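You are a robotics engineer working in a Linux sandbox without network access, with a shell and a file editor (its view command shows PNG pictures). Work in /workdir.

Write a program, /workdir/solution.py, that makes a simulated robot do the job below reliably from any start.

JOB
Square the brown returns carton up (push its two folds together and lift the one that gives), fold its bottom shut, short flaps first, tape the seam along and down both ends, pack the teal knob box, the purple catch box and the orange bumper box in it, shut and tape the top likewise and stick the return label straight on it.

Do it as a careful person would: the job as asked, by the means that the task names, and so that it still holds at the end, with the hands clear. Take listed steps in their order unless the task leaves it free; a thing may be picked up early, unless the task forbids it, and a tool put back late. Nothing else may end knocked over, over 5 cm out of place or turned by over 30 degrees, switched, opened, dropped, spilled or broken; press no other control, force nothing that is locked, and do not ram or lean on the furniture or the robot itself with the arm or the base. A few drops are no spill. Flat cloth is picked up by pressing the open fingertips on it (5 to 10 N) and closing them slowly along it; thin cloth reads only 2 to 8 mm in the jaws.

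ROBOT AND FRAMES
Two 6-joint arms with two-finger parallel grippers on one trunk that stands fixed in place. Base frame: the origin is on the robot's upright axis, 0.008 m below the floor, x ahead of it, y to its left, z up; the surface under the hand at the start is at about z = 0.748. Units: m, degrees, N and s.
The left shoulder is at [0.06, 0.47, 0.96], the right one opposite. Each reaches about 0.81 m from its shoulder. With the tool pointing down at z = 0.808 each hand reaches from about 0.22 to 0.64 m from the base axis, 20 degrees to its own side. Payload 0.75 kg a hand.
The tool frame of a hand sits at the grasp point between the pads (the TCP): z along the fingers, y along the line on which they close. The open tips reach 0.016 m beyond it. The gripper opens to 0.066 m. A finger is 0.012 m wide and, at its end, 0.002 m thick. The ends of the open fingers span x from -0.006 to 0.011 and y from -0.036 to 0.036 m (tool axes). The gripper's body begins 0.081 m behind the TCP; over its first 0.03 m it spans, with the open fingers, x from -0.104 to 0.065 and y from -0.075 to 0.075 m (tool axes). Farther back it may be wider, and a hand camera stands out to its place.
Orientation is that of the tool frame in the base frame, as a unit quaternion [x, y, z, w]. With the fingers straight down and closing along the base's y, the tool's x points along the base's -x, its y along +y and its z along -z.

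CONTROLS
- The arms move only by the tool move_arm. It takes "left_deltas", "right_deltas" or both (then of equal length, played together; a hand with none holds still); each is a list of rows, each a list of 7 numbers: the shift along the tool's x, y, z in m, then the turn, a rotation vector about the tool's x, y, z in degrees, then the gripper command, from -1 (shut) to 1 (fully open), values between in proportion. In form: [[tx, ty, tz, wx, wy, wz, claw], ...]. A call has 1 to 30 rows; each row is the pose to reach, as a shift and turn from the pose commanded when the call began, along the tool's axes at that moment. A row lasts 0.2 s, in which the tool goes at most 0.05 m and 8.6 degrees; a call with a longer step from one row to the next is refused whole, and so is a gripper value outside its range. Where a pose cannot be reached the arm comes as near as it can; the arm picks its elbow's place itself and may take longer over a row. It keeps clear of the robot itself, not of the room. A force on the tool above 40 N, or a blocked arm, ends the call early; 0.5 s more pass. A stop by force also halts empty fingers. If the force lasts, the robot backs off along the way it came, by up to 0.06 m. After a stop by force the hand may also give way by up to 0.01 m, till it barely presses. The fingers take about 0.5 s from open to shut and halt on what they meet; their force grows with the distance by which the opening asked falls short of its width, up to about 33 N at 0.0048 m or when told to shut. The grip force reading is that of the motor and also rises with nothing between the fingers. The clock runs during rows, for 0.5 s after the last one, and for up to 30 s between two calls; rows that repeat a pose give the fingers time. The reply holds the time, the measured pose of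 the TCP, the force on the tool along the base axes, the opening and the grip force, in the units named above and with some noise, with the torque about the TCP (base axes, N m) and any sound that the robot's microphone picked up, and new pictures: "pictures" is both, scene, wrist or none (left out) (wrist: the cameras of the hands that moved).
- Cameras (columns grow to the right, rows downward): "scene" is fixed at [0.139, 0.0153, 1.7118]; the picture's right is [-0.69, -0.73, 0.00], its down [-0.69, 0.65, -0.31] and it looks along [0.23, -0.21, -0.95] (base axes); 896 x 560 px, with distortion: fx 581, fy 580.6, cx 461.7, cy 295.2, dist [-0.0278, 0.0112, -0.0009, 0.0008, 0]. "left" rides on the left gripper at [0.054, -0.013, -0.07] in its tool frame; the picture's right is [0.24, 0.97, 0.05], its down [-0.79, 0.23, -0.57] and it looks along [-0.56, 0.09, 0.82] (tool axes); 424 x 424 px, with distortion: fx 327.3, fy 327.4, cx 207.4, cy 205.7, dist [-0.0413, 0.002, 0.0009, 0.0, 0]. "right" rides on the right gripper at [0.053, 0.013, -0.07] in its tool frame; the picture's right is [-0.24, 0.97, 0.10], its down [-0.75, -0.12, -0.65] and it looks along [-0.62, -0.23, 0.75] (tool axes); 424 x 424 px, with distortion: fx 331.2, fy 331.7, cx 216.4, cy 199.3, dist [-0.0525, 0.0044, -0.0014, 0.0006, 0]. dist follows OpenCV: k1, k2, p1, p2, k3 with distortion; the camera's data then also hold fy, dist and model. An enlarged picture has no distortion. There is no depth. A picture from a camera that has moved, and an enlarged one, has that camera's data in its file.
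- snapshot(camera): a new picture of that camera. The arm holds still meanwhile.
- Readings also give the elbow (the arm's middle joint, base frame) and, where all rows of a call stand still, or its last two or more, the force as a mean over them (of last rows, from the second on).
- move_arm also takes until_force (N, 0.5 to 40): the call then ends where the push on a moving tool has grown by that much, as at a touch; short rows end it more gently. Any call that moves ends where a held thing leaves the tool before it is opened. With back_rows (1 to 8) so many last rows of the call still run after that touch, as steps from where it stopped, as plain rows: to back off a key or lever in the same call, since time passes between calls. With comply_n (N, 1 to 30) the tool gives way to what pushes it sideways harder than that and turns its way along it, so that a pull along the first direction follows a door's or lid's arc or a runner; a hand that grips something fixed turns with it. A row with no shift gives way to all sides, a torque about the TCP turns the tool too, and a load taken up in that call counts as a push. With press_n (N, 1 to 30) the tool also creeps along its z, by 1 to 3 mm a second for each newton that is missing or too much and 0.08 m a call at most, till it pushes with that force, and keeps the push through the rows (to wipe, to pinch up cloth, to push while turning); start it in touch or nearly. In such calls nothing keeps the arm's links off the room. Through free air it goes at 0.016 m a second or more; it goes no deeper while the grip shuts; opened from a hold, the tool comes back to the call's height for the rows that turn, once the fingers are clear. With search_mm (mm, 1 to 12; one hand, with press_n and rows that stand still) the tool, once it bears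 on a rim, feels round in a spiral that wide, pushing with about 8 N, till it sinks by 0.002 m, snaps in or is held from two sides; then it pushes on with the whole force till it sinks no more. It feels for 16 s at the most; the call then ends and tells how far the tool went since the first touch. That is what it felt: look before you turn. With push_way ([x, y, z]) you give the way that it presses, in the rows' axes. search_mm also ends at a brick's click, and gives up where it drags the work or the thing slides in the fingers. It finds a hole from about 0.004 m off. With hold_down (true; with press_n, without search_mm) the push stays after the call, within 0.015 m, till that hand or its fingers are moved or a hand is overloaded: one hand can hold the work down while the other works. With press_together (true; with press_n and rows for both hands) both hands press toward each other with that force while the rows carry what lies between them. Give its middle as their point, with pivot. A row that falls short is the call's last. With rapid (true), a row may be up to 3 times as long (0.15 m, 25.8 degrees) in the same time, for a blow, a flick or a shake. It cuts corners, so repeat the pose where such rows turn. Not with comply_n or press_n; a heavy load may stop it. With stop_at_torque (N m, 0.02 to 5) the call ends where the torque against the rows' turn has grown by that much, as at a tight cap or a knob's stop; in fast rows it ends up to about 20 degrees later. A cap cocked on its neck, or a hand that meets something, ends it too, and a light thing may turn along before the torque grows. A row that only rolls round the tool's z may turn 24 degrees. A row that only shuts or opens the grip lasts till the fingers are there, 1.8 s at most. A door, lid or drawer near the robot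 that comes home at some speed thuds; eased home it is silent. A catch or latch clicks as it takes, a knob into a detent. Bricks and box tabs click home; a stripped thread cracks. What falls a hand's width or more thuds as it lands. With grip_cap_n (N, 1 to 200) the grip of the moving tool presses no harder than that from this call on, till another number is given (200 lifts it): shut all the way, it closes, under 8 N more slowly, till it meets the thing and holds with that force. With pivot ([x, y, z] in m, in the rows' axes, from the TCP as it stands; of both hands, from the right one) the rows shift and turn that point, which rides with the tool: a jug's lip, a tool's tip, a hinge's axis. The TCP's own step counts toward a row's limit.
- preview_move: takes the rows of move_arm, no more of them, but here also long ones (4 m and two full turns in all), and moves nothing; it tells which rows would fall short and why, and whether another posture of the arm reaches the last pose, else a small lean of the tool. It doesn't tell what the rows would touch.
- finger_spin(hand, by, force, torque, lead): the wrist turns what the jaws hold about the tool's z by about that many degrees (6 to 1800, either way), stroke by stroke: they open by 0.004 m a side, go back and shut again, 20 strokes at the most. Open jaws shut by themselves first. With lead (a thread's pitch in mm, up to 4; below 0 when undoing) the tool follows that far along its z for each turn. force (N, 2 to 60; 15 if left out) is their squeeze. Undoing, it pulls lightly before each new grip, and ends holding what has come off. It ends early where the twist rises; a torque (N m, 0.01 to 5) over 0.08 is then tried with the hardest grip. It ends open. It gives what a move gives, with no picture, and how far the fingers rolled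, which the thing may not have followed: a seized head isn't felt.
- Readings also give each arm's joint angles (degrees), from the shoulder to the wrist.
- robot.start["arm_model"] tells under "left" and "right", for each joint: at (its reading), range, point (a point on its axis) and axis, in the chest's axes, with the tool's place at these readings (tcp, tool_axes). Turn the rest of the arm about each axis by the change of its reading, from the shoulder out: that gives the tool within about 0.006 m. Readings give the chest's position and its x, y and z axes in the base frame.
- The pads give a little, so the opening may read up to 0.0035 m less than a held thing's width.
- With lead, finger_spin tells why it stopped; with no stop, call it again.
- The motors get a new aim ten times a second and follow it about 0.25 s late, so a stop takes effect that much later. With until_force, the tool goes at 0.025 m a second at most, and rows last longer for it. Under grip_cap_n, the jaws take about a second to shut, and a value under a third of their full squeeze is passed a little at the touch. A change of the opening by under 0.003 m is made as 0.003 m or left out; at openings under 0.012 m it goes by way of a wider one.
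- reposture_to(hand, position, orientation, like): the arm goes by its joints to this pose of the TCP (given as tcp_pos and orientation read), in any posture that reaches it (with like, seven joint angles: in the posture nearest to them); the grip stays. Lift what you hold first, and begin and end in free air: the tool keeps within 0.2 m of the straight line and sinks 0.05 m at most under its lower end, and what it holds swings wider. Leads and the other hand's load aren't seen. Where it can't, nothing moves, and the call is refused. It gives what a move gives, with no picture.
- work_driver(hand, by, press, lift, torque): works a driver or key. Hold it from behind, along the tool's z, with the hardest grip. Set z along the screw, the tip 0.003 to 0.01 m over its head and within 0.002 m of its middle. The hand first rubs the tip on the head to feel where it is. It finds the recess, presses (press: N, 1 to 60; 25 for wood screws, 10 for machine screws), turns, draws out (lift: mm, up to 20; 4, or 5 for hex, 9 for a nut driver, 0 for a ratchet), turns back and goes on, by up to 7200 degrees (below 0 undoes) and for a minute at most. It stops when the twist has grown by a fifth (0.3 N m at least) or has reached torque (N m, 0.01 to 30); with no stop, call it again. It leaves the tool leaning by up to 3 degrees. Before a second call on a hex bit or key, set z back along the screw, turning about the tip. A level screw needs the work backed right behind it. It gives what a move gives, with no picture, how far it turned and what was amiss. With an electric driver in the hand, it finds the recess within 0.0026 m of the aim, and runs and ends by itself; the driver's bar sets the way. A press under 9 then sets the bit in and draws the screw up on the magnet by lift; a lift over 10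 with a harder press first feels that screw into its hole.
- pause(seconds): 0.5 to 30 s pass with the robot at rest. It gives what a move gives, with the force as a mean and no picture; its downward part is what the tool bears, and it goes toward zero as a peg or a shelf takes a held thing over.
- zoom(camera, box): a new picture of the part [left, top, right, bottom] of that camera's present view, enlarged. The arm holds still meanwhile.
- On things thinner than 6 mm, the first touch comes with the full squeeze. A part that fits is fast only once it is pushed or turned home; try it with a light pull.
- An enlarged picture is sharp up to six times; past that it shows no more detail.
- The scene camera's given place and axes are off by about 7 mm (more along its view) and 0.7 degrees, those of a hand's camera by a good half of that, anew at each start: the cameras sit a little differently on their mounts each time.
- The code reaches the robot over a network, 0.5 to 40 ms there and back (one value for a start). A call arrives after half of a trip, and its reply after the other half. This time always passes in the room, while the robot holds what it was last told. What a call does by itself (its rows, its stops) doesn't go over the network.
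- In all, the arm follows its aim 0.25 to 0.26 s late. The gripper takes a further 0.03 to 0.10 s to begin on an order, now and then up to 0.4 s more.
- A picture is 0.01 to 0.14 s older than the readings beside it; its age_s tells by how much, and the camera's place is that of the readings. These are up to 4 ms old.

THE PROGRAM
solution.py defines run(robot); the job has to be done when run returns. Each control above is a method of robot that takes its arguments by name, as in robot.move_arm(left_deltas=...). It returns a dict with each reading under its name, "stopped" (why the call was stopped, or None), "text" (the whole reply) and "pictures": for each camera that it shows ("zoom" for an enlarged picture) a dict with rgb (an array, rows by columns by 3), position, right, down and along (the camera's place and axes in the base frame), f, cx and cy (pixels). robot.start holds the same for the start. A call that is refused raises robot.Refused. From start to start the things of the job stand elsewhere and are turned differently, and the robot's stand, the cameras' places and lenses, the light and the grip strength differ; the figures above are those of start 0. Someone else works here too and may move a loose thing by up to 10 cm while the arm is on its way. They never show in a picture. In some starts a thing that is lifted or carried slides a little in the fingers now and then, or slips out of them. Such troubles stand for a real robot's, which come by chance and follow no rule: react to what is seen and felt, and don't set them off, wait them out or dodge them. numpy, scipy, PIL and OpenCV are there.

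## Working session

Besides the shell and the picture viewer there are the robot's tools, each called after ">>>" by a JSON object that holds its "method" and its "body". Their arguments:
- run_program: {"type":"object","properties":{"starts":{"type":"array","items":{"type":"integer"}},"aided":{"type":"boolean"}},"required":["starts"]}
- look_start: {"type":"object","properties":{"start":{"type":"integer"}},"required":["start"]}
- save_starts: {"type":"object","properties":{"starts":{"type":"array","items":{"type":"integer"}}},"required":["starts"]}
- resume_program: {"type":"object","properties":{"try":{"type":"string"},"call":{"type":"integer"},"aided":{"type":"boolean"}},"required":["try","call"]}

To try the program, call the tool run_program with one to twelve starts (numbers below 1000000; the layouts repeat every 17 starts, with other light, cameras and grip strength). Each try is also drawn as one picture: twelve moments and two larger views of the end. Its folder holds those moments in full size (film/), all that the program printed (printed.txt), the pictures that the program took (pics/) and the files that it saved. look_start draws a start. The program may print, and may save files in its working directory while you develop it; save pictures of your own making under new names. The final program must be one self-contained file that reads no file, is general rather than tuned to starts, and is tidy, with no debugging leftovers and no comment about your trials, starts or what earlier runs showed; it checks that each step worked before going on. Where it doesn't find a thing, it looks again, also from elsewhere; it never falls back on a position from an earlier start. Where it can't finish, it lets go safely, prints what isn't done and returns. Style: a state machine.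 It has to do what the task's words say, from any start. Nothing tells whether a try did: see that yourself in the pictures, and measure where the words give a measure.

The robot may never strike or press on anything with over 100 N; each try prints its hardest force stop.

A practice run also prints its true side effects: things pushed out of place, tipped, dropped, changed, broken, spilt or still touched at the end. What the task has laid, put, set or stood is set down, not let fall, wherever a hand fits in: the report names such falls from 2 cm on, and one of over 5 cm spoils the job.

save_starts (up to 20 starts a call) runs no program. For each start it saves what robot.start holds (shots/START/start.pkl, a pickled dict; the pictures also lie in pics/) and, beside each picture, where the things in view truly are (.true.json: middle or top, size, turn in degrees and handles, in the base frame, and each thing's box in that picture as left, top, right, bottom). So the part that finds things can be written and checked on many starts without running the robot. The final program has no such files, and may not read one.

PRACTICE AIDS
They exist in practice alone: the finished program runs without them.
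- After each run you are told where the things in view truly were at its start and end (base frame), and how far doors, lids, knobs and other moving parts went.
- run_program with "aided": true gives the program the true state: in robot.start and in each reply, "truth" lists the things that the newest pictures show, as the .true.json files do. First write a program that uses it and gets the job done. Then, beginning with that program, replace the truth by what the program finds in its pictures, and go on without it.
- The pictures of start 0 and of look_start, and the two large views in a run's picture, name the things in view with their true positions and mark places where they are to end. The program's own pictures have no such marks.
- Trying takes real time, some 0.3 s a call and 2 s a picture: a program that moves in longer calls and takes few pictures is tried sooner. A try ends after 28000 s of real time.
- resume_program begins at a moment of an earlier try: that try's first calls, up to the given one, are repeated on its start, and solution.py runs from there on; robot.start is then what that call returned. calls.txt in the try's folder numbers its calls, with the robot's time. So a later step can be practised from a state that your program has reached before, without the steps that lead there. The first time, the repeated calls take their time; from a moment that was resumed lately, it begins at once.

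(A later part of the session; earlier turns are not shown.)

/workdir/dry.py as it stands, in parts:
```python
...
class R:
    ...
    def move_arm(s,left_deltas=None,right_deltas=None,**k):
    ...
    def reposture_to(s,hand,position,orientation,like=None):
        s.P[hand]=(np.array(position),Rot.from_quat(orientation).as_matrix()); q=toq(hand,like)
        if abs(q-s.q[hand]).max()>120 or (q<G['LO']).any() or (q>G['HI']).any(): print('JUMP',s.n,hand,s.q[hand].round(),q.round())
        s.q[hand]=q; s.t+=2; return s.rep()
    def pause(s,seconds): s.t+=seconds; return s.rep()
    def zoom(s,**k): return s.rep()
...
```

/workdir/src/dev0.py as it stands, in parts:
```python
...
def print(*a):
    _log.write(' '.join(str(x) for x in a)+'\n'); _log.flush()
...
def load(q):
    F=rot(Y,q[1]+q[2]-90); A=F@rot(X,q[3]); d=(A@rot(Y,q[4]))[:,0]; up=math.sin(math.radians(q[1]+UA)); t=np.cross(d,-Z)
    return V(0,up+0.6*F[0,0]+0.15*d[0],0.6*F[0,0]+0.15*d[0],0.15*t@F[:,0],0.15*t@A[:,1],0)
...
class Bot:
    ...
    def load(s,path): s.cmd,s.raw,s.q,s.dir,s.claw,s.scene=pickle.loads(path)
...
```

```bash
cd /workdir; python3 - <<'E'
import json,glob,numpy as np,pickle,os
np.set_printoptions(precision=2,suppress=True,linewidth=200)
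for i in sorted(map(int,os.listdir('shots')),key=lambda i:(i%17,i)):
    s=pickle.load(open(f'shots/{i}/start.pkl','rb')); c=s['pictures']['scene']; T={}
    for f in glob.glob(f'shots/{i}/pics/*.true.json'):
        t=json.load(open(f)); t=t if isinstance(t,list) else t.get('things',t)
        for x in t: T[x['name']]=x
    k=T.get('brown returns carton',{}); g=T.get('red tape gun',{}); l=T.get('return label',{})
    print(i,np.array(c['position']),np.array(c['along']),round(c['f']),c['rgb'].shape[:2],k.get('centre'),k.get('yaw'),k.get('size'),g.get('centre'),g.get('yaw'),l.get('centre'),l.get('yaw'))
E
```

```text
0 [0.14 0.02 1.71] [ 0.23 -0.21 -0.95] 581 (560, 896) [0.357, -0.201, 0.75] -76.0 [0.22, 0.101, 0.004] None None [0.53, 0.081, 0.823] -108.0
1 [0.28 0.09 1.69] [ 0.17 -0.28 -0.95] 622 (560, 896) [0.461, -0.157, 0.735] -94.0 [0.22, 0.101, 0.004] [0.453, -0.522, 0.762] 0.0 [0.6, 0.065, 0.808] -94.0
2 [0.08 0.17 1.69] [ 0.35 -0.15 -0.93] 640 (560, 896) [0.443, 0.002, 0.745] -88.0 [0.22, 0.101, 0.004] None None [0.503, 0.23, 0.818] -66.0
19 [ 0.03 -0.06  2.06] [ 0.29  0.07 -0.96] 754 (560, 896) [0.443, 0.002, 0.745] -88.0 [0.22, 0.101, 0.004] None None [0.503, 0.23, 0.818] -66.0
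36 [ 0.23 -0.53  1.53] [ 0.25  0.56 -0.79] 761 (560, 896) [0.443, 0.001, 0.745] -88.0 [0.22, 0.101, 0.004] None None [0.503, 0.23, 0.818] -66.0
53 [0.12 0.11 1.7 ] [ 0.32 -0.05 -0.95] 747 (560, 896) [0.443, 0.001, 0.745] -88.0 [0.22, 0.101, 0.004] None None [0.503, 0.23, 0.818] -66.0
3 [ 0.03 -0.27  1.73] [ 0.34  0.12 -0.93] 768 (560, 896) [0.32, -0.1, 0.743] -77.0 [0.22, 0.101, 0.004] None None [0.514, 0.079, 0.816] -92.0
4 [0.02 0.   1.76] [ 0.31 -0.02 -0.95] 706 (560, 896) [0.31, -0.05, 0.745] -73.0 [0.22, 0.101, 0.004] None None [0.512, 0.198, 0.819] -79.0
5 [ 0.24 -0.22  1.74] [ 0.18  0.01 -0.98] 735 (560, 896) [0.453, -0.269, 0.737] -94.0 [0.22, 0.101, 0.004] [0.438, -0.622, 0.764] 27.0 [0.586, -0.016, 0.81] -82.0
6 [-0.09 -0.12  2.03] [ 0.33 -0.01 -0.94] 761 (560, 896) None None None None None [0.514, 0.051, 0.812] -90.0
7 [0.06 0.21 2.03] [ 0.35 -0.25 -0.9 ] 739 (560, 896) [0.413, -0.122, 0.738] -74.0 [0.22, 0.101, 0.004] None None [0.665, 0.141, 0.812] -98.0
8 [-0.03 -0.03  2.05] [ 0.34 -0.   -0.94] 761 (560, 896) [0.425, -0.079, 0.751] -82.0 [0.22, 0.101, 0.004] None None [0.551, 0.173, 0.824] -88.0
9 [0.06 0.26 2.01] [ 0.23 -0.3  -0.93] 754 (560, 896) [0.319, -0.143, 0.752] -79.0 [0.22, 0.101, 0.004] None None [0.561, 0.104, 0.825] -99.0
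10 [-0.05 -0.94  1.66] [ 0.47  0.61 -0.63] 731 (560, 896) None None None None None [0.656, 0.113, 0.822] -89.0
27 [0.04 0.21 1.92] [ 0.39  0.03 -0.92] 700 (560, 896) [0.531, -0.137, 0.748] -105.0 [0.22, 0.101, 0.004] None None [0.656, 0.113, 0.822] -89.0
44 [ 0.28 -0.38  1.68] [ 0.26  0.27 -0.93] 769 (560, 896) None None None None None [0.656, 0.113, 0.822] -89.0
61 [0.07 0.25 1.89] [ 0.39 -0.   -0.92] 686 (560, 896) [0.531, -0.137, 0.748] -105.0 [0.22, 0.101, 0.004] None None [0.656, 0.113, 0.822] -89.0
11 [ 0.01 -0.2   2.05] [ 0.29  0.06 -0.96] 746 (560, 896) [0.408, -0.138, 0.744] -84.0 [0.22, 0.101, 0.004] None None [0.521, 0.112, 0.817] -82.0
12 [ 0.17 -0.22  1.72] [ 0.23  0.06 -0.97] 609 (560, 896) [0.362, -0.17, 0.744] -81.0 [0.22, 0.101, 0.004] None None [0.581, 0.072, 0.817] -84.0
13 [0.23 0.03 1.73] [ 0.28 -0.18 -0.94] 638 (560, 896) [0.429, -0.13, 0.74] -95.0 [0.22, 0.101, 0.004] [0.494, -0.486, 0.767] 47.0 [0.609, 0.075, 0.813] -86.0
14 [0.17 0.11 1.69] [ 0.26 -0.24 -0.93] 615 (560, 896) [0.415, -0.106, 0.744] -89.0 [0.22, 0.101, 0.004] None None [0.534, 0.127, 0.818] -89.0
15 [ 0.17 -0.23  1.72] [ 0.18  0.01 -0.98] 654 (560, 896) [0.355, -0.209, 0.735] -89.0 [0.22, 0.101, 0.004] None None [0.474, 0.025, 0.808] -89.0
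16 [0.2  0.19 1.69] [ 0.22 -0.35 -0.91] 634 (560, 896) [0.386, -0.131, 0.734] -92.0 [0.22, 0.101, 0.004] None None [0.621, 0.108, 0.807] -99.0
```

>>> {"method": "save_starts", "body": {"starts": [100,101,102,103,104,105,106,107,108,109,110,111,112,113,114,115,116,117,118,119]}}

```text
shots/100: start.pkl, pics/000_scene.true.json, pics/000_right.true.json, pics/000_left.true.json
shots/101: start.pkl, pics/000_scene.true.json, pics/000_right.true.json, pics/000_left.true.json
shots/102: start.pkl, pics/000_scene.true.json, pics/000_right.true.json, pics/000_left.true.json
shots/103: start.pkl, pics/000_scene.true.json, pics/000_right.true.json, pics/000_left.true.json
shots/104: start.pkl, pics/000_scene.true.json, pics/000_right.true.json, pics/000_left.true.json
shots/105: start.pkl, pics/000_scene.true.json, pics/000_right.true.json, pics/000_left.true.json
shots/106: start.pkl, pics/000_scene.true.json, pics/000_right.true.json, pics/000_left.true.json
shots/107: start.pkl, pics/000_scene.true.json, pics/000_right.true.json, pics/000_left.true.json
shots/108: start.pkl, pics/000_scene.true.json, pics/000_right.true.json, pics/000_left.true.json
shots/109: start.pkl, pics/000_scene.true.json, pics/000_right.true.json, pics/000_left.true.json
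shots/110: start.pkl, pics/000_scene.true.json, pics/000_right.true.json, pics/000_left.true.json
shots/111: start.pkl, pics/000_scene.true.json, pics/000_right.true.json, pics/000_left.true.json
shots/112: start.pkl, pics/000_scene.true.json, pics/000_right.true.json, pics/000_left.true.json
shots/113: start.pkl, pics/000_scene.true.json, pics/000_right.true.json, pics/000_left.true.json
shots/114: start.pkl, pics/000_scene.true.json, pics/000_right.true.json, pics/000_left.true.json
shots/115: start.pkl, pics/000_scene.true.json, pics/000_right.true.json, pics/000_left.true.json
shots/116: start.pkl, pics/000_scene.true.json, pics/000_right.true.json, pics/000_left.true.json
shots/117: start.pkl, pics/000_scene.true.json, pics/000_right.true.json, pics/000_left.true.json
shots/118: start.pkl, pics/000_scene.true.json, pics/000_right.true.json, pics/000_left.true.json
shots/119: start.pkl, pics/000_scene.true.json, pics/000_right.true.json, pics/000_left.true.json
```

```bash
cd /workdir; python3 - <<'E'
import json,glob,numpy as np,pickle,os
np.set_printoptions(precision=2,suppress=True,linewidth=200)
for i in range(100,120):
    s=pickle.load(open(f'shots/{i}/start.pkl','rb')); c=s['pictures']['scene']
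    print(i,i%17,np.array(c['position']),np.array(c['along']),round(c['f']),np.array(s['left_tcp_pos']),np.array(s['right_tcp_pos']))
E
```

```text
100 15 [ 0.06 -0.32  1.68] [ 0.32  0.12 -0.94] 755 [0.35 0.03 1.02] [ 0.39 -0.29  1.02]
101 16 [ 0.26 -0.03  1.75] [ 0.18 -0.06 -0.98] 582 [0.32 0.14 1.06] [ 0.32 -0.14  1.  ]
102 0 [-0.15  0.37  1.36] [ 0.53 -0.59 -0.61] 664 [0.28 0.07 1.07] [ 0.36 -0.32  1.03]
103 1 [0.19 0.5  1.4 ] [ 0.33 -0.67 -0.66] 699 [0.28 0.07 1.05] [ 0.35 -0.22  1.03]
104 2 [0.15 0.24 1.72] [ 0.25 -0.24 -0.94] 578 [0.45 0.38 0.97] [ 0.35 -0.04  0.98]
105 3 [-0.12 -0.31  2.04] [ 0.37  0.13 -0.92] 754 [0.26 0.13 1.07] [ 0.33 -0.12  0.98]
106 4 [-0.   -0.18  1.74] [ 0.35  0.11 -0.93] 746 [0.35 0.23 1.02] [ 0.33 -0.11  0.99]
107 5 [ 0.21 -0.25  1.74] [ 0.21  0.04 -0.98] 746 [0.35 0.02 1.  ] [ 0.34 -0.35  0.99]
108 6 [ 0.12 -0.23  1.72] [ 0.22  0.05 -0.97] 640 [0.34 0.09 0.97] [ 0.41 -0.3   1.  ]
109 7 [ 0.3  -0.34  1.73] [ 0.2   0.24 -0.95] 739 [0.33 0.13 1.01] [ 0.32 -0.14  1.04]
110 8 [0.22 0.   1.75] [ 0.21 -0.05 -0.98] 678 [0.38 0.16 0.98] [ 0.33 -0.11  1.  ]
111 9 [ 0.14 -0.07  1.73] [ 0.18 -0.01 -0.98] 655 [0.28 0.08 1.08] [ 0.26 -0.12  1.08]
112 10 [0.31 0.12 1.7 ] [ 0.21 -0.25 -0.95] 596 [0.34 0.09 0.98] [ 0.32 -0.14  1.01]
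113 11 [-0.09  0.01  2.02] [ 0.4  -0.1  -0.91] 746 [0.33 0.13 1.02] [ 0.32 -0.14  1.05]
114 12 [ 0.18 -0.37  1.69] [ 0.27  0.22 -0.94] 728 [0.28 0.09 1.05] [ 0.41 -0.34  1.06]
115 13 [0.27 0.19 1.69] [ 0.14 -0.35 -0.93] 591 [0.28 0.07 1.07] [ 0.37 -0.19  0.98]
116 14 [0.13 0.03 1.7 ] [ 0.34 -0.13 -0.93] 709 [0.31 0.16 1.05] [ 0.31 -0.16  1.07]
117 15 [ 0.01 -0.21  1.68] [ 0.35  0.04 -0.94] 743 [ 0.29 -0.    0.94] [ 0.43 -0.4   1.  ]
118 16 [ 0.14 -0.32  1.69] [ 0.32  0.2  -0.93] 730 [0.32 0.14 1.04] [ 0.45 -0.27  0.99]
119 0 [ 0.07 -0.29  1.7 ] [ 0.29  0.13 -0.95] 713 [0.35 0.03 0.95] [ 0.41 -0.31  0.98]
```

```bash
cd /workdir
cat > src/p1_geometry.py <<'E'
"""Erects, tapes, packs and labels the returns carton with two arms.

Lengths are in metres, angles in degrees and forces in newtons, all in the base frame.
A hand's pose is (place of its fingertips, rotation matrix); a waypoint adds the claw command.
"""
import itertools
import math
from collections import namedtuple

import cv2
import numpy as np
from scipy.optimize import least_squares
from scipy.sparse import coo_matrix
from scipy.sparse.csgraph import connected_components, dijkstra
from scipy.spatial.transform import Rotation


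class Setback(Exception):
    """A step did not have the effect that it should have."""


# ---------------------------------------------------------------- geometry

X, Y, Z = np.eye(3)
Slab = namedtuple("Slab", "centre axes half")


def vec(*values):
    return np.array(values, float)


def unit(v):
    return v / np.linalg.norm(v, axis=-1, keepdims=True)


def sin(angle):
    return np.sin(np.radians(angle))


def cos(angle):
    return np.cos(np.radians(angle))


def wrap(angle, period=360):
    return (angle + period / 2) % period - period / 2


def heading(azimuth):
    return vec(cos(azimuth), sin(azimuth), 0)


def azimuth_of(v):
    return math.degrees(math.atan2(v[1], v[0]))


def turn(axis, angle):
    """Rotation about the x (0), y (1) or z (2) axis; an array of angles gives a stack."""
    i, j = (axis + 1) % 3, (axis + 2) % 3
    matrix = np.zeros(np.shape(angle) + (3, 3))
    matrix[..., axis, axis] = 1
    matrix[..., i, i] = matrix[..., j, j] = cos(angle)
    matrix[..., j, i] = sin(angle)
    matrix[..., i, j] = -matrix[..., j, i]
    return matrix


def to_vector(matrix):
    return Rotation.from_matrix(matrix).as_rotvec(degrees=True)


def to_matrix(vector):
    return Rotation.from_rotvec(vector, degrees=True).as_matrix()


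def angle_between(first, second):
    return math.degrees(math.acos(np.clip((np.sum(first * second) - 1) / 2, -1, 1)))


def aim(azimuth, pitch, roll=0):
    """Fingers toward an azimuth, `pitch` below level; without roll they close horizontally."""
    return turn(2, azimuth) @ turn(1, 90 + pitch) @ turn(2, roll)


def frame(along, closing):
    """Fingers along one direction, closing as nearly as possible along another."""
    z = unit(along)
    y = unit(closing - z * (closing @ z))
    return np.column_stack([np.cross(y, z), y, z])


def distance_to(slab, points):
    """Signed distance from points to a slab."""
    beyond = np.abs((points - slab.centre) @ slab.axes) - slab.half
    return np.linalg.norm(np.maximum(beyond, 0), axis=-1) + np.minimum(beyond.max(-1), 0)


# ---------------------------------------------------------------- arm model

LEFT, RIGHT = HANDS = ("left", "right")
SHOULDER = {LEFT: vec(0.06, 0.47, 0.96), RIGHT: vec(0.06, -0.47, 0.96)}
MIRROR = {LEFT: vec(-1, 1, 1, -1, 1, -1), RIGHT: np.ones(6)}
UPPER_ARM = vec(0.05955, 0, 0.3)
FOREARM = 0.3
HAND_LENGTH = 0.2157
TIPS_PAST_TCP = 0.016
JOINT_LOW = vec(-170, -100, 42, -173, 14, -173)
JOINT_HIGH = vec(170, 68, 172, 173, 123, 173)
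JOINT_STIFFNESS = vec(43, 265, 227, 78, 37, 10.4)  # N m per radian
SHOULDER_PLATE = Slab(vec(-0.12, 0, 0.73), np.eye(3), vec(0.3, 0.62, 0.105))

# Balls (x, y, z, radius) that cover the hand, in its axes and from its fingertips.
FINGER_BALLS = np.array([(0.002, 0.002, -0.007, 0.007), (0, 0.007, -0.024, 0.012),
                         (0, 0.012, -0.046, 0.018), (0, 0.012, -0.072, 0.026)])
BODY_BALLS = np.array([(0, y, -0.106, 0.026) for y in (-0.053, -0.02, 0.02, 0.053)]
                      + [(0, 0, z, 0.038) for z in (-0.145, -0.18, -0.216)]
                      + [(0.05, 0, -0.098, 0.022), (-0.05, 0, -0.145, 0.028),
                         (-0.098, 0, -0.138, 0.035)])
NO_BALLS = np.zeros((0, 4))


def chain(hand, q):
    """Elbow, wrist, forearm axes and hand axes for joint angles (or a stack of them)."""
    base = turn(2, q[..., 0])
    elbow = SHOULDER[hand] + base @ turn(1, q[..., 1]) @ UPPER_ARM
    forearm = base @ turn(1, q[..., 1] + q[..., 2] - 90)
    axes = forearm @ turn(0, q[..., 3]) @ turn(1, q[..., 4]) @ turn(0, q[..., 5]) @ turn(1, 90)
    return elbow, elbow + FOREARM * forearm[..., 0], forearm, axes


def forward(hand, q):
    _, wrist, _, axes = chain(hand, q)
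    return wrist + HAND_LENGTH * axes[..., 2], axes


def inverse(hand, place, axes):
    """Joint angles for a pose; out of reach, those of the stretched arm."""
    wrist = place - HAND_LENGTH * axes[:, 2] - SHOULDER[hand]
    upper, span = np.linalg.norm(UPPER_ARM), np.linalg.norm(wrist)
    kink = math.degrees(math.atan2(UPPER_ARM[0], UPPER_ARM[2]))

    def corner(a, b, opposite):
        return math.degrees(math.acos(np.clip((a * a + b * b - opposite ** 2) / (2 * a * b), -1, 1)))

    waist = azimuth_of(wrist)
    shoulder = math.degrees(math.acos(wrist[2] / span)) - corner(upper, span, FOREARM) - kink
    elbow = 180 - corner(upper, FOREARM, span) + kink
    rest = (turn(2, waist) @ turn(1, shoulder + elbow - 90)).T @ axes @ turn(1, -90)
    wrist_angles = np.degrees([math.atan2(rest[1, 0], -rest[2, 0]),
                               math.acos(np.clip(rest[0, 0], -1, 1)),
                               math.atan2(rest[0, 1], rest[0, 2])])
    return vec(waist, shoulder, elbow, *wrist_angles)


def deflection(hand, q, point, force):
    """How far the soft joints must be aimed beyond q to exert a force at a point."""
    elbow, wrist, forearm, axes = chain(hand, q)
    directions = np.array([Z, forearm[:, 1], forearm[:, 1], forearm[:, 0],
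                           forearm @ turn(0, q[3]) @ Y, axes[:, 2]])
    origins = np.array([SHOULDER[hand], SHOULDER[hand], elbow, wrist, wrist, wrist])
    return np.degrees(np.cross(directions, point - origins) @ force / JOINT_STIFFNESS)


def friction_lead(q, sense):
    """How far the joints must be aimed beyond q against their sag and friction."""
    forearm = turn(1, q[1] + q[2] - 90) @ turn(0, q[3])
    fingers = forearm @ turn(1, q[4]) @ X
    hand = 0.15 * np.cross(Z, fingers)
    elbow = 0.6 * forearm[0, 0] + 0.15 * fingers[0]
    load = vec(0, sin(q[1] + 11.2) + elbow, elbow, hand @ forearm[:, 0], hand @ forearm[:, 1], 0)
    friction = vec(0.13, 0.15, 0.25, 0.27, 0.3, 0.19) + vec(0, 0.61, 0.42, 0, 0, 0) * abs(load)
    return sense * friction - vec(0, 0.94, 0.66, 3.3, 2.3, 0) * load


def hand_balls(claw):
    finger = FINGER_BALLS + vec(0, 0.0165 * (claw + 1), 0, 0)
    return np.vstack([finger, finger * vec(1, -1, 1, 1), BODY_BALLS])


def arm_balls(hand, q, claw, cargo=NO_BALLS):
    """Centres and radii of balls that cover an arm and what it holds."""
    elbow, wrist, _, axes = chain(hand, q)
    elbow, wrist = elbow[..., None, :], wrist[..., None, :]
    local = np.vstack([hand_balls(claw), cargo])
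    share = np.linspace(0, 0.85, 6)[:, None]
    centres = [wrist + (local[:, :3] + HAND_LENGTH * Z) @ np.swapaxes(axes, -1, -2),
               elbow + share * (wrist - elbow), elbow + share * (SHOULDER[hand] - elbow)]
    return np.concatenate(centres, -2), np.r_[local[:, 3], [0.042] * 6, [0.06] * 6]


E
cat > src/p2_motion.py <<'E'
# ---------------------------------------------------------------- motion

ROW_TIME = 0.2
JOINT_STEP = vec(5, 4.5, 6, 10, 8, 10)  # degrees per row through free air
SAFE_GAP = 0.03

# What a hand holds: its covering balls, its weight, its centre of mass and a direction that
# must not come to point downward, all in the hand's axes.
Cargo = namedtuple("Cargo", "balls weight centre upside")
EMPTY = Cargo(NO_BALLS, 0, np.zeros(3), np.zeros(3))


class Arm:
    """One arm: its calibration, what it was last told and what it holds."""

    def __init__(self, hand):
        self.hand = hand
        self.offset = np.zeros(6)  # true joint angles less the read ones
        self.mount = np.zeros(6)  # shift and turn of its camera from the stated place
        self.sense = np.zeros(6)  # the way each joint last moved
        self.claw = 1.0
        self.cargo = EMPTY
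        self.q = None  # true joint angles that it is meant to have
        self.sent = None  # TCP pose that the robot holds as its command

    @property
    def pose(self):
        return forward(self.hand, self.q)

    def margin(self, q):
        """Degrees left to the nearest joint limit."""
        read = q - self.offset
        return np.minimum(read - JOINT_LOW, JOINT_HIGH - read).min(-1)

    def solve(self, place, axes):
        q = inverse(self.hand, place, axes)
        if self.margin(q) < 0:
            raise Setback(f"the {self.hand} hand cannot reach {place.round(3)}: {q.round()}")
        return q

    def balls(self, q=None, claw=None):
        return arm_balls(self.hand, self.q if q is None else q,
                         self.claw if claw is None else claw, self.cargo.balls)

    def rows(self, steps):
        """Rows for move_arm that bring the joints truly to each (q, claw) in turn."""
        origin, origin_axes = self.sent
        rows = []
        for q, claw in steps:
            self.sense = np.clip(self.sense + (q - self.q) / 0.3, -1, 1)
            self.q, self.claw = q, claw
            place, axes = self.pose
            lead = friction_lead(q, self.sense) + deflection(
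                self.hand, q, place + axes @ self.cargo.centre, self.cargo.weight * Z)
            place, axes = forward(self.hand, q - self.offset + lead)
            self.sent = place - TIPS_PAST_TCP * axes[:, 2], axes
            shift = (self.sent[0] - origin) @ origin_axes
            rows.append([float(v) for v in (*shift, *to_vector(origin_axes.T @ axes), claw)])
        return rows


class Mover:
    """Moves both arms, along straight lines or on planned paths round the known obstacles."""

    def __init__(self, robot):
        self.robot = robot
        self.reading = robot.start
        self.arms = {hand: Arm(hand) for hand in HANDS}
        self.obstacles = {"shoulder plate": [SHOULDER_PLATE]}
        self.sounds = []

    def read_pose(self, hand):
        axes = Rotation.from_quat(self.reading[hand + "_orientation"]).as_matrix()
        return vec(*self.reading[hand + "_tcp_pos"]), axes

    def read_joints(self, hand):
        place, axes = self.read_pose(hand)
        return inverse(hand, place + TIPS_PAST_TCP * axes[:, 2], axes)

    def true_joints(self, hand):
        return self.read_joints(hand) + self.arms[hand].offset

    def true_pose(self, hand):
        return forward(hand, self.true_joints(hand))

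    def opening(self, hand):
        return self.reading[hand + "_gripper_width"]

    def adopt(self, hand):
        """Takes the measured pose as the commanded one, as the robot does after a stop."""
        arm = self.arms[hand]
        arm.sent, arm.q, arm.sense = self.read_pose(hand), self.true_joints(hand), np.zeros(6)

    def anchor(self, hand):
        """Commands the present pose outright, so that later rows have a known origin."""
        self.adopt(hand)
        self.reading = self.robot.reposture_to(
            hand=hand, position=list(self.reading[hand + "_tcp_pos"]),
            orientation=list(self.reading[hand + "_orientation"]),
            like=list(self.reading[hand + "_joint angles"]))

    def play(self, steps, hold=1, **options):
        """Plays a list of (q, claw) for each hand named, one row apiece."""
        length = max(map(len, steps.values())) + hold
        steps = {hand: s + s[-1:] * (length - len(s)) for hand, s in steps.items()}
        for first in range(0, length, 30):
            rows = {hand + "_deltas": self.arms[hand].rows(s[first:first + 30])
                    for hand, s in steps.items()}
            self.reading = self.robot.move_arm(**rows, **options)
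            self.sounds += str(self.reading.get("heard") or "").replace(",", " ").split()
            if self.reading["stopped"]:
                for hand in steps:
                    self.adopt(hand)
                raise Setback(f"the move was stopped: {self.reading['stopped']}")
            if any("out of reach" in key for key in self.reading):
                for hand in steps:
                    self.anchor(hand)
                raise Setback("a move fell short")

    def go(self, speed=0.12, hold=1, options=None, **paths):
        """Takes each hand named along straight lines through its waypoints, in step."""
        steps = {hand: [] for hand in paths}
        here = {hand: (*self.arms[hand].pose, self.arms[hand].claw) for hand in paths}
        for targets in zip(*paths.values()):
            there = dict(zip(paths, targets))
            count = math.ceil(max(max(np.linalg.norm(there[h][0] - here[h][0]) / (speed * ROW_TIME),
                                      angle_between(there[h][1], here[h][1]) / 6, 1) for h in paths))
            for hand in paths:
                (start, start_axes, _), (end, end_axes, claw) = here[hand], there[hand]
                swing = to_vector(start_axes.T @ end_axes)
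                for share in np.arange(1, count + 1) / count:
                    q = self.arms[hand].solve(start + share * (end - start),
                                              start_axes @ to_matrix(share * swing))
                    steps[hand].append((q, claw))
            here = there
        for hand, path in steps.items():
            if abs(np.diff([self.arms[hand].q] + [q for q, _ in path], axis=0)).max() > 60:
                raise Setback(f"the {hand} wrist would have to wind past its limit")
        self.play(steps, hold, **(options or {}))

    def shift(self, hand, by, claw=None, speed=0.12):
        place, axes = self.arms[hand].pose
        claw = self.arms[hand].claw if claw is None else claw
        self.go(speed, **{hand: [(place + by, axes, claw)]})

    def grip(self, hand, claw, hold=3, **options):
        self.play({hand: [(self.arms[hand].q, claw)]}, hold, **options)

    def wait(self, seconds):
        self.reading = self.robot.pause(seconds=seconds)

    def clearance(self, hand, q, claw=None, ignore=(), other_q=None):
        """Least gap to the obstacles, and to the other arm unless "arm" is to be ignored."""
        centres, radii = self.arms[hand].balls(q, claw)
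        gaps = [(distance_to(slab, centres) - radii).min(-1)
                for name, slabs in self.obstacles.items() if name not in ignore for slab in slabs]
        column = Slab(SHOULDER[hand] - 0.06 * Z, np.eye(3), vec(0.06, 0.06, 0.1))
        gaps.append((distance_to(column, centres) - radii)[..., :-12].min(-1))
        if "arm" not in ignore:
            others, other_radii = self.arms[LEFT if hand == RIGHT else RIGHT].balls(other_q)
            apart = np.linalg.norm(centres[..., None, :] - others[..., None, :, :], axis=-1)
            gaps.append((apart - radii[:, None] - other_radii).min((-1, -2)))
        return np.min(gaps, axis=0)

    def plan(self, hand, goal, claw, other_q):
        """Joint angles, row by row, of a short free path through a roadmap of random postures."""
        arm = self.arms[hand]
        ends = np.array([arm.q, goal])
        end_gaps = self.clearance(hand, ends, claw, other_q=other_q) - 0.004

        def rows_apart(a, b):
            return np.linalg.norm((a[:, None] - b) / JOINT_STEP, axis=-1)

        def free(q):
            wanted = np.minimum((end_gaps + 0.004 * rows_apart(q, ends)).min(1), SAFE_GAP)
            upright = (forward(hand, q)[1] @ arm.cargo.upside)[:, 2] > -0.2
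            return upright & (self.clearance(hand, q, claw, other_q=other_q) > wanted)

        random = np.random.default_rng(0)
        for count, spread in ((0, 0), (120, 3), (300, 5), (600, 7)):
            nodes = (arm.q + random.uniform(-0.2, 1.2, (count, 1)).clip(0, 1) * (goal - arm.q)
                     + random.normal(size=(count, 6)) * random.uniform(0, spread, (count, 1)) * JOINT_STEP)
            nodes = np.vstack([ends, nodes])
            nodes = nodes[(np.arange(count + 2) < 2) | (arm.margin(nodes) > 3) & free(nodes)]
            lengths = rows_apart(nodes, nodes)
            costs = lengths + 1 + 0.02 * lengths ** 2
            checked = set()
            for _ in range(250):
                before = dijkstra(costs, indices=1, return_predecessors=True)[1]
                if before[0] < 0:
                    break
                route = [0]
                while route[-1] != 1:
                    route.append(before[route[-1]])
                for a, b in set(zip(route, route[1:])) - checked:
                    if not free(np.linspace(nodes[a], nodes[b], int(2 * lengths[a, b]) + 3)[1:-1]).all():
                        costs[a, b] = costs[b, a] = np.inf
                        break
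                    checked.add((a, b))
                else:
                    return self.paced(hand, nodes[route])
        raise Setback(f"there is no free path for the {hand} arm")

    @staticmethod
    def paced(hand, corners):
        """Spreads rows over a path in joint space, easing in and out."""
        q = np.vstack([np.linspace(a, b, 40) for a, b in zip(corners, corners[1:])])
        places, axes = forward(hand, q)
        effort = np.max([np.linalg.norm(np.diff(places, axis=0), axis=1) / 0.036,
                         [angle_between(a, b) / 6.5 for a, b in zip(axes, axes[1:])],
                         abs(np.diff(q, axis=0) / JOINT_STEP).max(1)], axis=0)
        done = np.r_[0, np.cumsum(effort + 1e-9)]
        pace = np.r_[0.4, np.ones(math.ceil(done[-1]) - 1), 0.5, 0.2]
        marks = np.cumsum(pace) / pace.sum() * done[-1]
        return np.column_stack([np.interp(marks, done, joint) for joint in q.T])

    def travel(self, hold=1, **goals):
        """Takes each hand named to its waypoint on a free path; both at once where that is safe."""
        paths = {}
        for hand, (place, axes, claw) in goals.items():
            other_q = next(iter(paths.values()))[-1] if paths else None
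            arm = self.arms[hand]
            paths[hand] = self.plan(hand, arm.solve(place, axes), max(claw, arm.claw), other_q)
        steps = {hand: [(q, goals[hand][2]) for q in path] for hand, path in paths.items()}
        if len(paths) == 2:
            rows = np.arange(max(map(len, paths.values())))
            left, right = (paths[hand].take(rows, axis=0, mode="clip") for hand in HANDS)
            gaps = self.clearance(LEFT, left, ignore=self.obstacles, other_q=right)
            if gaps.min() < min(SAFE_GAP, gaps[0], gaps[-1]):
                first = next(iter(goals))
                self.play({first: steps.pop(first)}, 0)
        self.play(steps, hold)


E
cat > /tmp/design.py <<'E'
exec(open('/workdir/src/p1_geometry.py').read())
np.set_printoptions(precision=2,suppress=True,linewidth=200)
rng=np.random.default_rng(1)
MT={'left':(vec(.054,-.013,-.086),np.array([[.24,.97,.05],[-.79,.23,-.57],[-.56,.09,.82]]).T),'right':(vec(.053,.013,-.086),np.array([[-.24,.97,.1],[-.75,-.12,-.65],[-.62,-.23,.75]]).T)}
P=np.c_[rng.uniform(.33,.8,500),rng.uniform(-.5,.5,500),np.full(500,.745)]
def cam(h,q,x):
    p,R=forward(h,q+x[:6]); return p+R@(MT[h][0]+x[6:9]*.001),R@to_matrix(x[9:])@MT[h][1]
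for h in HANDS:
    s=1 if h==LEFT else -1; C=[]
    while len(C)<1500:
        q=rng.uniform(JOINT_LOW+12,JOINT_HIGH-12); q[0]=-s*rng.uniform(5,75)
        if abs(q[3])>85 or abs(q[5])>125 or q[4]<28: continue
        p,R=forward(h,q); c,r=arm_balls(h,q,1); low=c[:-12,2]-r[:-12]
        if low.min()<.9 or (low<.9+(c[:-12,0]+r[:-12]-.46)*1.3)[low<1.04].any() or (s*c[:,1]-r).min()<(0.0 if s>0 else .06) or p[0]<.25 or p[2]>1.12: continue
        o,M=cam(h,q,np.zeros(12)); d=(P-o)@M; v=(d[:,2]>0)&(abs(d[:,0]/d[:,2])<.6)&(d[:,1]/d[:,2]>-.6)&(d[:,1]/d[:,2]<.3)
        if M[2,2]>-.62 or v.sum()<70: continue
        f=lambda x:(lambda o,M:(lambda d:(d[:,:2]/d[:,2:]).ravel())((P[v]-o)@M))(*cam(h,q,x))
        J=np.array([(f(e*1e-3)-f(e*0))*1e3 for e in np.eye(12)]).T*330/2; C.append((q,J.T@J*80/v.sum()))
    W=[inverse(h,vec(x,y,z),aim(-s*a,pt,r)) for x,y,z,a,pt,r in[(.35,s*.1,.75,90,50,-s*90),(.45,s*.2,.76,0,80,0),(.35,-.1,.95,70,20,0),(.4,s*.3,.8,0,60,0),(.35,s*.1,1,150,60,0)]]
    G=np.vstack([np.c_[np.array([(forward(h,q+e*1e-3)[0]-forward(h,q)[0])*1e6 for e in np.eye(6)]).T,np.zeros((3,6))] for q in W])
    H0=np.diag(1/vec(*[3]*6,4,4,4,.3,.3,.3)**2); q0=vec(-s*45,10,85,0,85,-s*45); R={i:forward(h,C[i][0])[1] for i in range(len(C))}
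    def cost(S):
        e=np.sqrt(np.trace(G@np.linalg.solve(H0+sum(C[i][1] for i in S),G.T))/len(W)); Q=np.array([q0]+[C[i][0] for i in S])
        T=np.maximum(abs(np.diff(Q,axis=0)/vec(5,4.5,6,10,8,10)).max(1),[angle_between(a,R[i])/6.5 for a,i in zip([forward(h,q0)[1]]+[R[i] for i in S],S)]).sum()*.2
        return e+T*.008,e,T
    S=list(rng.integers(0,len(C),7)); b=cost(S)
    for it in range(30000):
        T=list(S); k=rng.integers(7)
        if it%4: T[k]=rng.integers(len(C))
        else: T.insert(rng.integers(7),T.pop(k))
        c=cost(T)
        if c[0]<b[0]+.01*(1-it/25000)*rng.random()*(it<25000): S,b=T,c
    print(h,b); print([tuple(int(round(a)) for a in C[i][0]) for i in S]); print(np.array([forward(h,C[i][0])[0] for i in S]).T)
E
time python3 /tmp/design.py
```

```text
left (np.float64(0.3413358426540197), np.float64(0.24543982153716382), np.float64(11.987002639606988))
[(-44, 30, 60, -9, 74, -23), (-44, 30, 60, -9, 74, -23), (-27, -5, 136, -80, 30, -48), (-40, 21, 80, -9, 70, 115), (-60, 17, 108, 77, 42, 29), (-48, 30, 89, 66, 103, 35), (-48, 30, 89, 66, 103, 35)]
[[0.44 0.44 0.36 0.42 0.43 0.46 0.46]
 [0.06 0.06 0.2  0.13 0.1  0.31 0.31]
 [0.98 0.98 0.93 0.95 0.94 0.99 0.99]]
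right (np.float64(0.3429303951293502), np.float64(0.2664213895359304), np.float64(9.563625699177472))
[(35, 25, 72, 16, 67, 33), (28, 23, 72, 37, 77, 17), (53, 20, 103, -32, 99, -5), (52, 28, 91, -55, 105, -31), (34, -7, 140, -70, 47, -66), (43, 3, 124, -74, 34, -66), (33, 14, 99, 10, 57, -113)]
[[ 0.47  0.45  0.32  0.41  0.4   0.46  0.42]
 [-0.12 -0.12 -0.31 -0.3  -0.42 -0.26 -0.2 ]
 [ 0.97  1.01  0.93  0.97  0.92  0.94  0.91]]
real	0m32.569s
user	0m31.904s
sys	0m0.164s
```

```bash
cd /workdir; cat > src/p3_cameras.py <<'E'
# ---------------------------------------------------------------- cameras

class View:
    """A picture with its camera's pose, and the balls of the arms that may hide things in it."""

    def __init__(self, picture, hand, read_joints, claws):
        self.rgb = np.ascontiguousarray(picture["rgb"], np.uint8)
        self.focal = vec(picture["f"], picture.get("fy", picture["f"]))
        self.middle = vec(picture["cx"], picture["cy"])
        self.distortion = vec(*picture.get("dist", [0] * 5))
        left, _, right = np.linalg.svd(np.column_stack([picture[k] for k in ("right", "down", "along")]))
        self.stated = self.place, self.axes = vec(*picture["position"]), left @ right
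        self.hand, self.read_joints, self.claws = hand, read_joints, claws
        self.balls = np.zeros((0, 3)), np.zeros(0)
        self.blurred = {}

    def corrected(self, mount, offset=None):
        """The camera's true pose, given the errors of its mount and of its arm's joints."""
        place, axes = self.stated
        if self.hand is None:
            return place + mount[:3], to_matrix(mount[3:]) @ axes
        q = self.read_joints[self.hand]
        tips, hand_axes = forward(self.hand, np.array([q, q + offset]))
        return (tips[1] + hand_axes[1] @ ((place - tips[0]) @ hand_axes[0] + mount[:3]),
                hand_axes[1] @ to_matrix(mount[3:]) @ hand_axes[0].T @ axes)

    def project(self, points):
        local = (points - self.place) @ self.axes
        xy = np.clip(local[..., :2] / np.maximum(local[..., 2:], 1e-3), -1.3, 1.3)
        square = (xy ** 2).sum(-1, keepdims=True)
        k1, k2, p1, p2, _ = self.distortion
        skew = vec(p2, p1)
        bent = xy * (1 + k1 * square + k2 * square ** 2 + 2 * (xy @ skew)[..., None]) + square * skew
        return bent * self.focal + self.middle

    def sees(self, points, slabs=()):
        """Which points lie in the picture and behind neither the robot nor one of the slabs."""
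        pixels = self.project(points)
        seen = ((pixels > 3) & (pixels < vec(*self.rgb.shape[1::-1]) - 4)).all(-1)
        seen &= ~behind_balls(self.place, points, *self.balls)
        return seen & ~behind_slabs(self.place, points, [SHOULDER_PLATE, *slabs])


def sample(image, pixels):
    """Values of an image at a two-dimensional array of pixel positions."""
    return cv2.remap(image, pixels.astype(np.float32), None, cv2.INTER_LINEAR,
                     borderMode=cv2.BORDER_REPLICATE)


def behind_balls(eye, points, centres, radii):
    rays, centres = points - eye, centres - eye
    lengths = np.linalg.norm(rays, axis=-1, keepdims=True)
    along = rays / lengths @ centres.T
    nearest = np.clip(along, 0, lengths)
    squares = (centres ** 2).sum(1)
    return ((squares - 2 * along * nearest + nearest ** 2 < radii ** 2) & (squares > 1.5 * radii ** 2)).any(-1)


def behind_slabs(eye, points, slabs):
    rays = unit(eye - points)
    hidden = np.zeros(points.shape[:-1], bool)
    for slab in slabs:
        start, way = (points - slab.centre) @ slab.axes, rays @ slab.axes + 1e-12
        ends = (np.multiply.outer((-1, 1), np.ones_like(way)) * (slab.half - 1e-4) - start) / way
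        hidden |= ends.max(0).min(-1) > np.maximum(ends.min(0).max(-1), 0)
    return hidden


def level_grid(low, high, height, step):
    """Points of a level rectangle: x grows down the rows and y along the columns."""
    x, y = np.meshgrid(np.arange(low[0], high[0], step), np.arange(low[1], high[1], step), indexing="ij")
    return np.dstack([x, y, np.full_like(x, height)])


def track_features(views):
    """Features seen in three views or more: for each sighting its track, its view and its ray."""
    low, step, height = vec(0.15, -0.75, 0), 0.001, 0.76
    grid = level_grid(low, (0.95, 0.6), height, step)
    sift, matcher = cv2.SIFT_create(2500, contrastThreshold=0.008), cv2.BFMatcher()
    found = []
    for view in views:
        flat = sample(cv2.cvtColor(view.rgb, cv2.COLOR_RGB2GRAY), view.project(grid))
        mask = cv2.resize(view.sees(grid[4::8, 4::8]).astype(np.uint8), flat.shape[::-1])
        keys, looks = sift.detectAndCompute(flat, cv2.erode(mask, np.ones((9, 9))))
        spots = np.array([(k.pt[1] * step, k.pt[0] * step, height) for k in keys]).reshape(-1, 3) + low
        local = (spots - view.place) @ view.axes
        found.append((spots, local / local[:, 2:], looks, vec(*(k.angle for k in keys))))
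    first = np.cumsum([0] + [len(f[0]) for f in found])
    links = [np.zeros((0, 2), int)]
    for i, j in itertools.combinations(range(len(views)), 2):
        (spots_i, rays_i, looks_i, turns_i), (spots_j, rays_j, looks_j, turns_j) = found[i], found[j]
        if min(len(spots_i), len(spots_j)) < 12 or views[i].hand is views[j].hand is None:
            continue
        a, b = np.array([(m.queryIdx, m.trainIdx) for m, rival in matcher.knnMatch(looks_i, looks_j, k=2)
                         if m.distance < 0.75 * rival.distance], int).reshape(-1, 2).T
        near = (np.linalg.norm(spots_i[a] - spots_j[b], axis=1) < 0.18) & (abs(wrap(turns_i[a] - turns_j[b])) < 20)
        if near.sum() < 10:
            continue
        a, b = a[near], b[near]
        agree = cv2.findEssentialMat(rays_i[a, :2], rays_j[b, :2], np.eye(3), cv2.RANSAC, 0.999, 0.003)[1]
        if agree is not None and agree.sum() >= 9:
            links.append(np.c_[first[i] + a, first[j] + b][agree[:, 0] > 0])
    links = np.vstack(links)
    track = connected_components(coo_matrix((np.ones(len(links)), links.T), (first[-1],) * 2))[1]
    source = np.repeat(np.arange(len(views)), np.diff(first))
    sightings = np.bincount(track)
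    distinct = np.bincount(np.unique(np.c_[track, source], axis=0)[:, 0])
    keep = ((sightings >= 3) & (sightings == distinct))[track]
    return (np.unique(track[keep], return_inverse=True)[1], source[keep],
            unit(np.vstack([f[1] for f in found])[keep]))


class Eyes:
    """Takes pictures and knows the errors of the cameras' stated poses."""

    def __init__(self, mover):
        self.mover = mover
        self.mount = np.zeros(6)
        self.overview = self.view(mover.robot.start["pictures"]["scene"])

    def view(self, picture, hand=None):
        joints = {h: self.mover.read_joints(h) for h in HANDS}
        claws = {h: self.mover.opening(h) / 0.033 - 1 for h in HANDS}
        return self.correct(View(picture, hand, joints, claws))

    def correct(self, view):
        arms = self.mover.arms
        errors = (arms[view.hand].mount, arms[view.hand].offset) if view.hand else (self.mount,)
        view.place, view.axes = view.corrected(*errors)
        balls = [arm_balls(h, view.read_joints[h] + arms[h].offset, view.claws[h]) for h in HANDS]
        view.balls = tuple(map(np.concatenate, zip(*balls)))
        return view

    def wrist(self, hand):
        return self.view(self.mover.robot.snapshot(camera=hand)["pictures"][hand], hand)

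    def scene(self, centre, radius):
        """The scene camera's enlarged view of a ball of space."""
        whole = self.overview
        size = vec(*whole.rgb.shape[1::-1]) - 1
        half = whole.focal * radius / np.linalg.norm(centre - whole.place)
        middle = np.clip(whole.project(centre), 20, size - 20)
        box = [int(v) for v in np.clip([middle - half, middle + half], 0, size).ravel()]
        return self.view(self.mover.robot.zoom(camera="scene", box=box)["pictures"]["zoom"])

    def calibrate(self, views):
        """Fits the joint and camera errors under which all views agree; returns the features' places."""
        track, source, rays = track_features(views)
        if len(track) < 150:
            raise Setback("the pictures share too few features")
        spread = np.r_[[0.006] * 3, [0.5] * 3, ([1, 1, 1, 2, 2, 3] + [0.004] * 3 + [0.3] * 3) * 2]
        sharpness = vec(*(500 if view.hand else 1500 for view in views))[source]
        gather = coo_matrix((np.ones(len(track)), (track, np.arange(len(track))))).tocsr()

        def split(x):
            parts = (x * spread).reshape(5, 6)
            return {None: (parts[0],), LEFT: (parts[2], parts[1]), RIGHT: (parts[4], parts[3])}

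        def intersect(x, weights):
            places, axes = map(np.array, zip(*(view.corrected(*split(x)[view.hand]) for view in views)))
            ways = np.einsum("nij,nj->ni", axes[source], rays)
            across = np.eye(3) - ways[:, :, None] * ways[:, None, :]
            pull = across * weights[:, None, None] ** 2
            points = np.linalg.solve((gather @ pull.reshape(-1, 9)).reshape(-1, 3, 3) + 1e-6 * np.eye(3),
                                     (gather @ np.einsum("nij,nj->ni", pull, places[source]))[..., None])[..., 0]
            seen = points[track] - places[source]
            depths = np.maximum((seen * ways).sum(1), 0.1)
            return points, depths, np.einsum("nij,nj->ni", across, seen) * (sharpness / depths)[:, None]

        x, trust, weights = np.zeros(len(spread)), np.ones(len(track)), np.full(len(track), 1000.0)
        for tolerance in (60, 30, 15, 8, 4, 2, 1.5, 1, 1, 1):
            points, depths, misses = intersect(x, weights)
            trust = 1 / np.sqrt(1 + (misses ** 2).sum(1) / tolerance ** 2)
            weights = trust * sharpness / depths
            x = least_squares(lambda x: np.r_[(intersect(x, weights)[2] * trust[:, None]).ravel(), 2 * x],
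                              x, max_nfev=3, x_scale=10.0).x
        fits = trust > 0.6
        for hand in (None, *HANDS):
            useful = sum(fits[source == i].sum() >= 12 for i, view in enumerate(views) if view.hand == hand)
            if useful < (4 if hand else 1):
                raise Setback(f"the {hand or 'scene'} camera could not be calibrated")
        self.mount, = split(x)[None]
        for hand, arm in self.mover.arms.items():
            arm.q = arm.q + split(x)[hand][1] - arm.offset
            arm.mount, arm.offset = split(x)[hand]
        for view in (self.overview, *views):
            self.correct(view)
        LOG("calib", np.bincount(source, fits).astype(int), np.median(np.linalg.norm(misses, axis=1)), self.mount, [a.offset for a in self.mover.arms.values()])
        return points[np.bincount(track, fits) >= 3]


E
cat > src/harness.py <<'E'


# ======== DEV HARNESS
import pickle, time, json, traceback
np.set_printoptions(precision=3, suppress=True, linewidth=220)
_log = open('log.txt', 'w'); _T = {'t': 0, 'n': 0, 'truth': {}, 'views': 0, 'w0': time.time()}
def LOG(*a):
    _log.write(f"[{_T['n']} {_T['t']:.0f}] " + ' '.join(f'{x:.4g}' if isinstance(x, float) else str(x) for x in a) + '\n'); _log.flush()
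class Spy:
    def __init__(s, r):
        s._r = r; s.Refused = r.Refused; s.start = r.start; s.note(r.start)
    def note(s, r):
        _T['t'] = r.get('time_s', _T['t'])
        if r.get('truth'): _T['truth'] = {t['name'].replace('brown returns carton', 'c').strip(): t for t in r['truth']}
        if 'left_tcp_pos' in r:
            with open('readings.txt', 'a') as f: f.write(json.dumps([_T['n']] + [r.get(h + k) for h in HANDS for k in ('_tcp_pos', '_force', '_gripper_width')], default=list) + '\n')
        ex = {k: v for k, v in r.items() if not k.startswith(('left_', 'right_', 'chest')) and 'allow' not in k and k not in ('text', 'pictures', 'truth', 'time_s', 'arm_model', 'stops so far') and v is not None}
        if ex: LOG('  !!', ex)
        return r
    def __getattr__(s, name):
        def call(**k):
            _T['n'] += 1
            return s.note(getattr(s._r, name)(**k))
        return call
def DUMP(tag, views, **extra):
    import copy
    out = []
    for v in views:
        d = dict(v.__dict__); d['blurred'] = {}; d['rgb'] = cv2.imencode('.png', v.rgb)[1]; out.append(d)
    pickle.dump((out, extra), open(f"look_{_T['n']:03d}_{tag}.pkl", 'wb'))
_view = Eyes.view
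def _view2(s, *a):
    v = _view(s, *a); v.truth = _T['truth']; return v
Eyes.view = _view2
E
cat > exp/c1.py <<'E'
SURVEY = {LEFT: [(-44, 28, 60, -9, 74, -23), (-27, -6, 133, -80, 32, -48), (-36, 6, 92, -10, 68, 20), (-40, 20, 78, -9, 70, 115), (-60, 16, 106, 77, 42, 29), (-48, 30, 89, 66, 103, 35)],
          RIGHT: [(33, 23, 72, 16, 67, 33), (26, 23, 72, 45, 77, 17), (53, 18, 101, -32, 99, -5), (52, 28, 91, -55, 105, -31), (43, 2, 122, -74, 34, -66), (33, 11, 97, 10, 57, -113)]}
def run(robot):
    robot=Spy(robot); m=Mover(robot)
    for h in HANDS: m.anchor(h)
    e=Eyes(m); m.obstacles['unknown']=[Slab(vec(0.7,0,0.7),np.eye(3),vec(0.6,1,0.16)),Slab(vec(0.9,0,0.7),np.eye(3),vec(0.3,1,0.3))]
    views=[]
    for k in range(6):
        m.travel(hold=2,**{h:(*forward(h,vec(*SURVEY[h][k])),1) for h in HANDS}); views+=[e.wrist(h) for h in HANDS]
        LOG([(m.true_joints(h)-m.arms[h].q).round(1) for h in HANDS])
    pts=level_grid((0.28,-0.6),(0.76,0.36),0.75,0.05).reshape(-1,3); G={}
    for h in HANDS:
        Q=[vec(a*MIRROR[h][0],-35,125,0,80,0) for a in range(0,-121,-20)]
        G[h]=(*forward(h,min(Q,key=lambda q:behind_balls(e.overview.place,pts,*m.arms[h].balls(q)).sum())),1)
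    m.travel(**G)
    views+=[e.scene(vec(0.5,y,0.75),0.27) for y in (0.22,-0.1,-0.42)]
    DUMP('survey',views); t=time.process_time(); P=e.calibrate(views); LOG('cpu',time.process_time()-t,'wall',time.time()-_T['w0'],time.ctime()); LOG(np.histogram(P[:,2],np.arange(0.72,0.77,0.001))[0])
E
cat src/p1_geometry.py src/p2_motion.py src/p3_cameras.py src/harness.py exp/c1.py > solution.py
```

```text
(no output)
```

>>> {"method": "run_program", "body": {"starts": [10], "aided": true}}

```text
start 10: the program ran to its end; ended at 40 s after 25 calls; force stops 0; side effects: none; picture: runs/047_start10/film.png
truly, at the start (base frame, m): teal knob box middle [0.402, 0.041, 0.764], turned 4.0 degrees; brown returns carton inside top [0.488, -0.126, 0.825], turned -105.0 degrees; purple catch box middle [0.544, 0.079, 0.763], turned -51.0 degrees; orange bumper box middle [0.406, 0.161, 0.761], turned -22.0 degrees; return label middle [0.656, 0.113, 0.822], turned -89.0 degrees; locking bar middle [0.367, 0.644, 0.756], turned -90.0 degrees; brown returns carton back bottom flap middle [0.406, -0.259, 0.758], turned to 0.0 degrees (shut 90.0, open 0.0); brown returns carton front bottom flap middle [0.445, -0.114, 0.748], turned to 0.0 degrees (shut 90.0, open 0.0); brown returns carton right bottom flap middle [0.401, -0.294, 0.751], turned to -0.0 degrees (shut 90.0, open 0.0); brown returns carton left bottom flap middle [0.458, -0.081, 0.755], turned to 0.0 degrees (shut 90.0, open 0.0); brown returns carton back wall middle [0.492, -0.282, 0.758], turned to 178.0 degrees (shut 90.0, open 0.0); brown returns carton right wall middle [0.482, -0.316, 0.751], turned to 2.0 degrees (shut 90.0, open 0.0); brown returns carton left wall middle [0.54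, -0.103, 0.755], turned to 2.0 degrees (shut 90.0, open 0.0); door leaflet middle [0.773, 0.645, 0.879], turned -87.0 degrees; brown returns carton back top flap middle [0.577, -0.305, 0.758], turned to 0.0 degrees (shut 90.0, open 0.0); brown returns carton right top flap middle [0.564, -0.338, 0.751], turned to -0.0 degrees (shut 90.0, open 0.0)
truly, at the end (base frame, m): teal knob box middle [0.402, 0.041, 0.764], turned 4.0 degrees; brown returns carton inside top [0.488, -0.126, 0.825], turned -105.0 degrees; purple catch box middle [0.544, 0.079, 0.763], turned -51.0 degrees; orange bumper box middle [0.406, 0.161, 0.761], turned -22.0 degrees; return label middle [0.656, 0.113, 0.822], turned -89.0 degrees; locking bar middle [0.367, 0.644, 0.756], turned -90.0 degrees; door panel middle [0.396, 0.278, 0.762], turned -9.0 degrees; plain stile middle [0.507, 0.386, 0.757], turned -177.0 degrees; door panel middle [0.546, 0.284, 0.762], turned 4.0 degrees
truly, parts that move: brown returns carton back bottom flap turns from 90 (shut) to 0 (open) degrees: 0 at the start, 0 to 0 on the way, 0 at the end; brown returns carton front bottom flap turns from 90 (shut) to 0 (open) degrees: 0 at the start, 0 to 0 on the way, 0 at the end; brown returns carton right bottom flap turns from 90 (shut) to 0 (open) degrees: -0 at the start, -0 to -0 on the way, -0 at the end; brown returns carton left bottom flap turns from 90 (shut) to 0 (open) degrees: 0 at the start, 0 to 0 on the way, 0 at the end; brown returns carton back wall turns from 90 (shut) to 0 (open) degrees: 178 at the start, 178 to 178 on the way, 178 at the end; brown returns carton right wall turns from 90 (shut) to 0 (open) degrees: 2 at the start, 2 to 2 on the way, 2 at the end; brown returns carton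 left wall turns from 90 (shut) to 0 (open) degrees: 2 at the start, 2 to 2 on the way, 2 at the end; brown returns carton back top flap turns from 90 (shut) to 0 (open) degrees: 0 at the start, 0 to 0 on the way, 0 at the end
```

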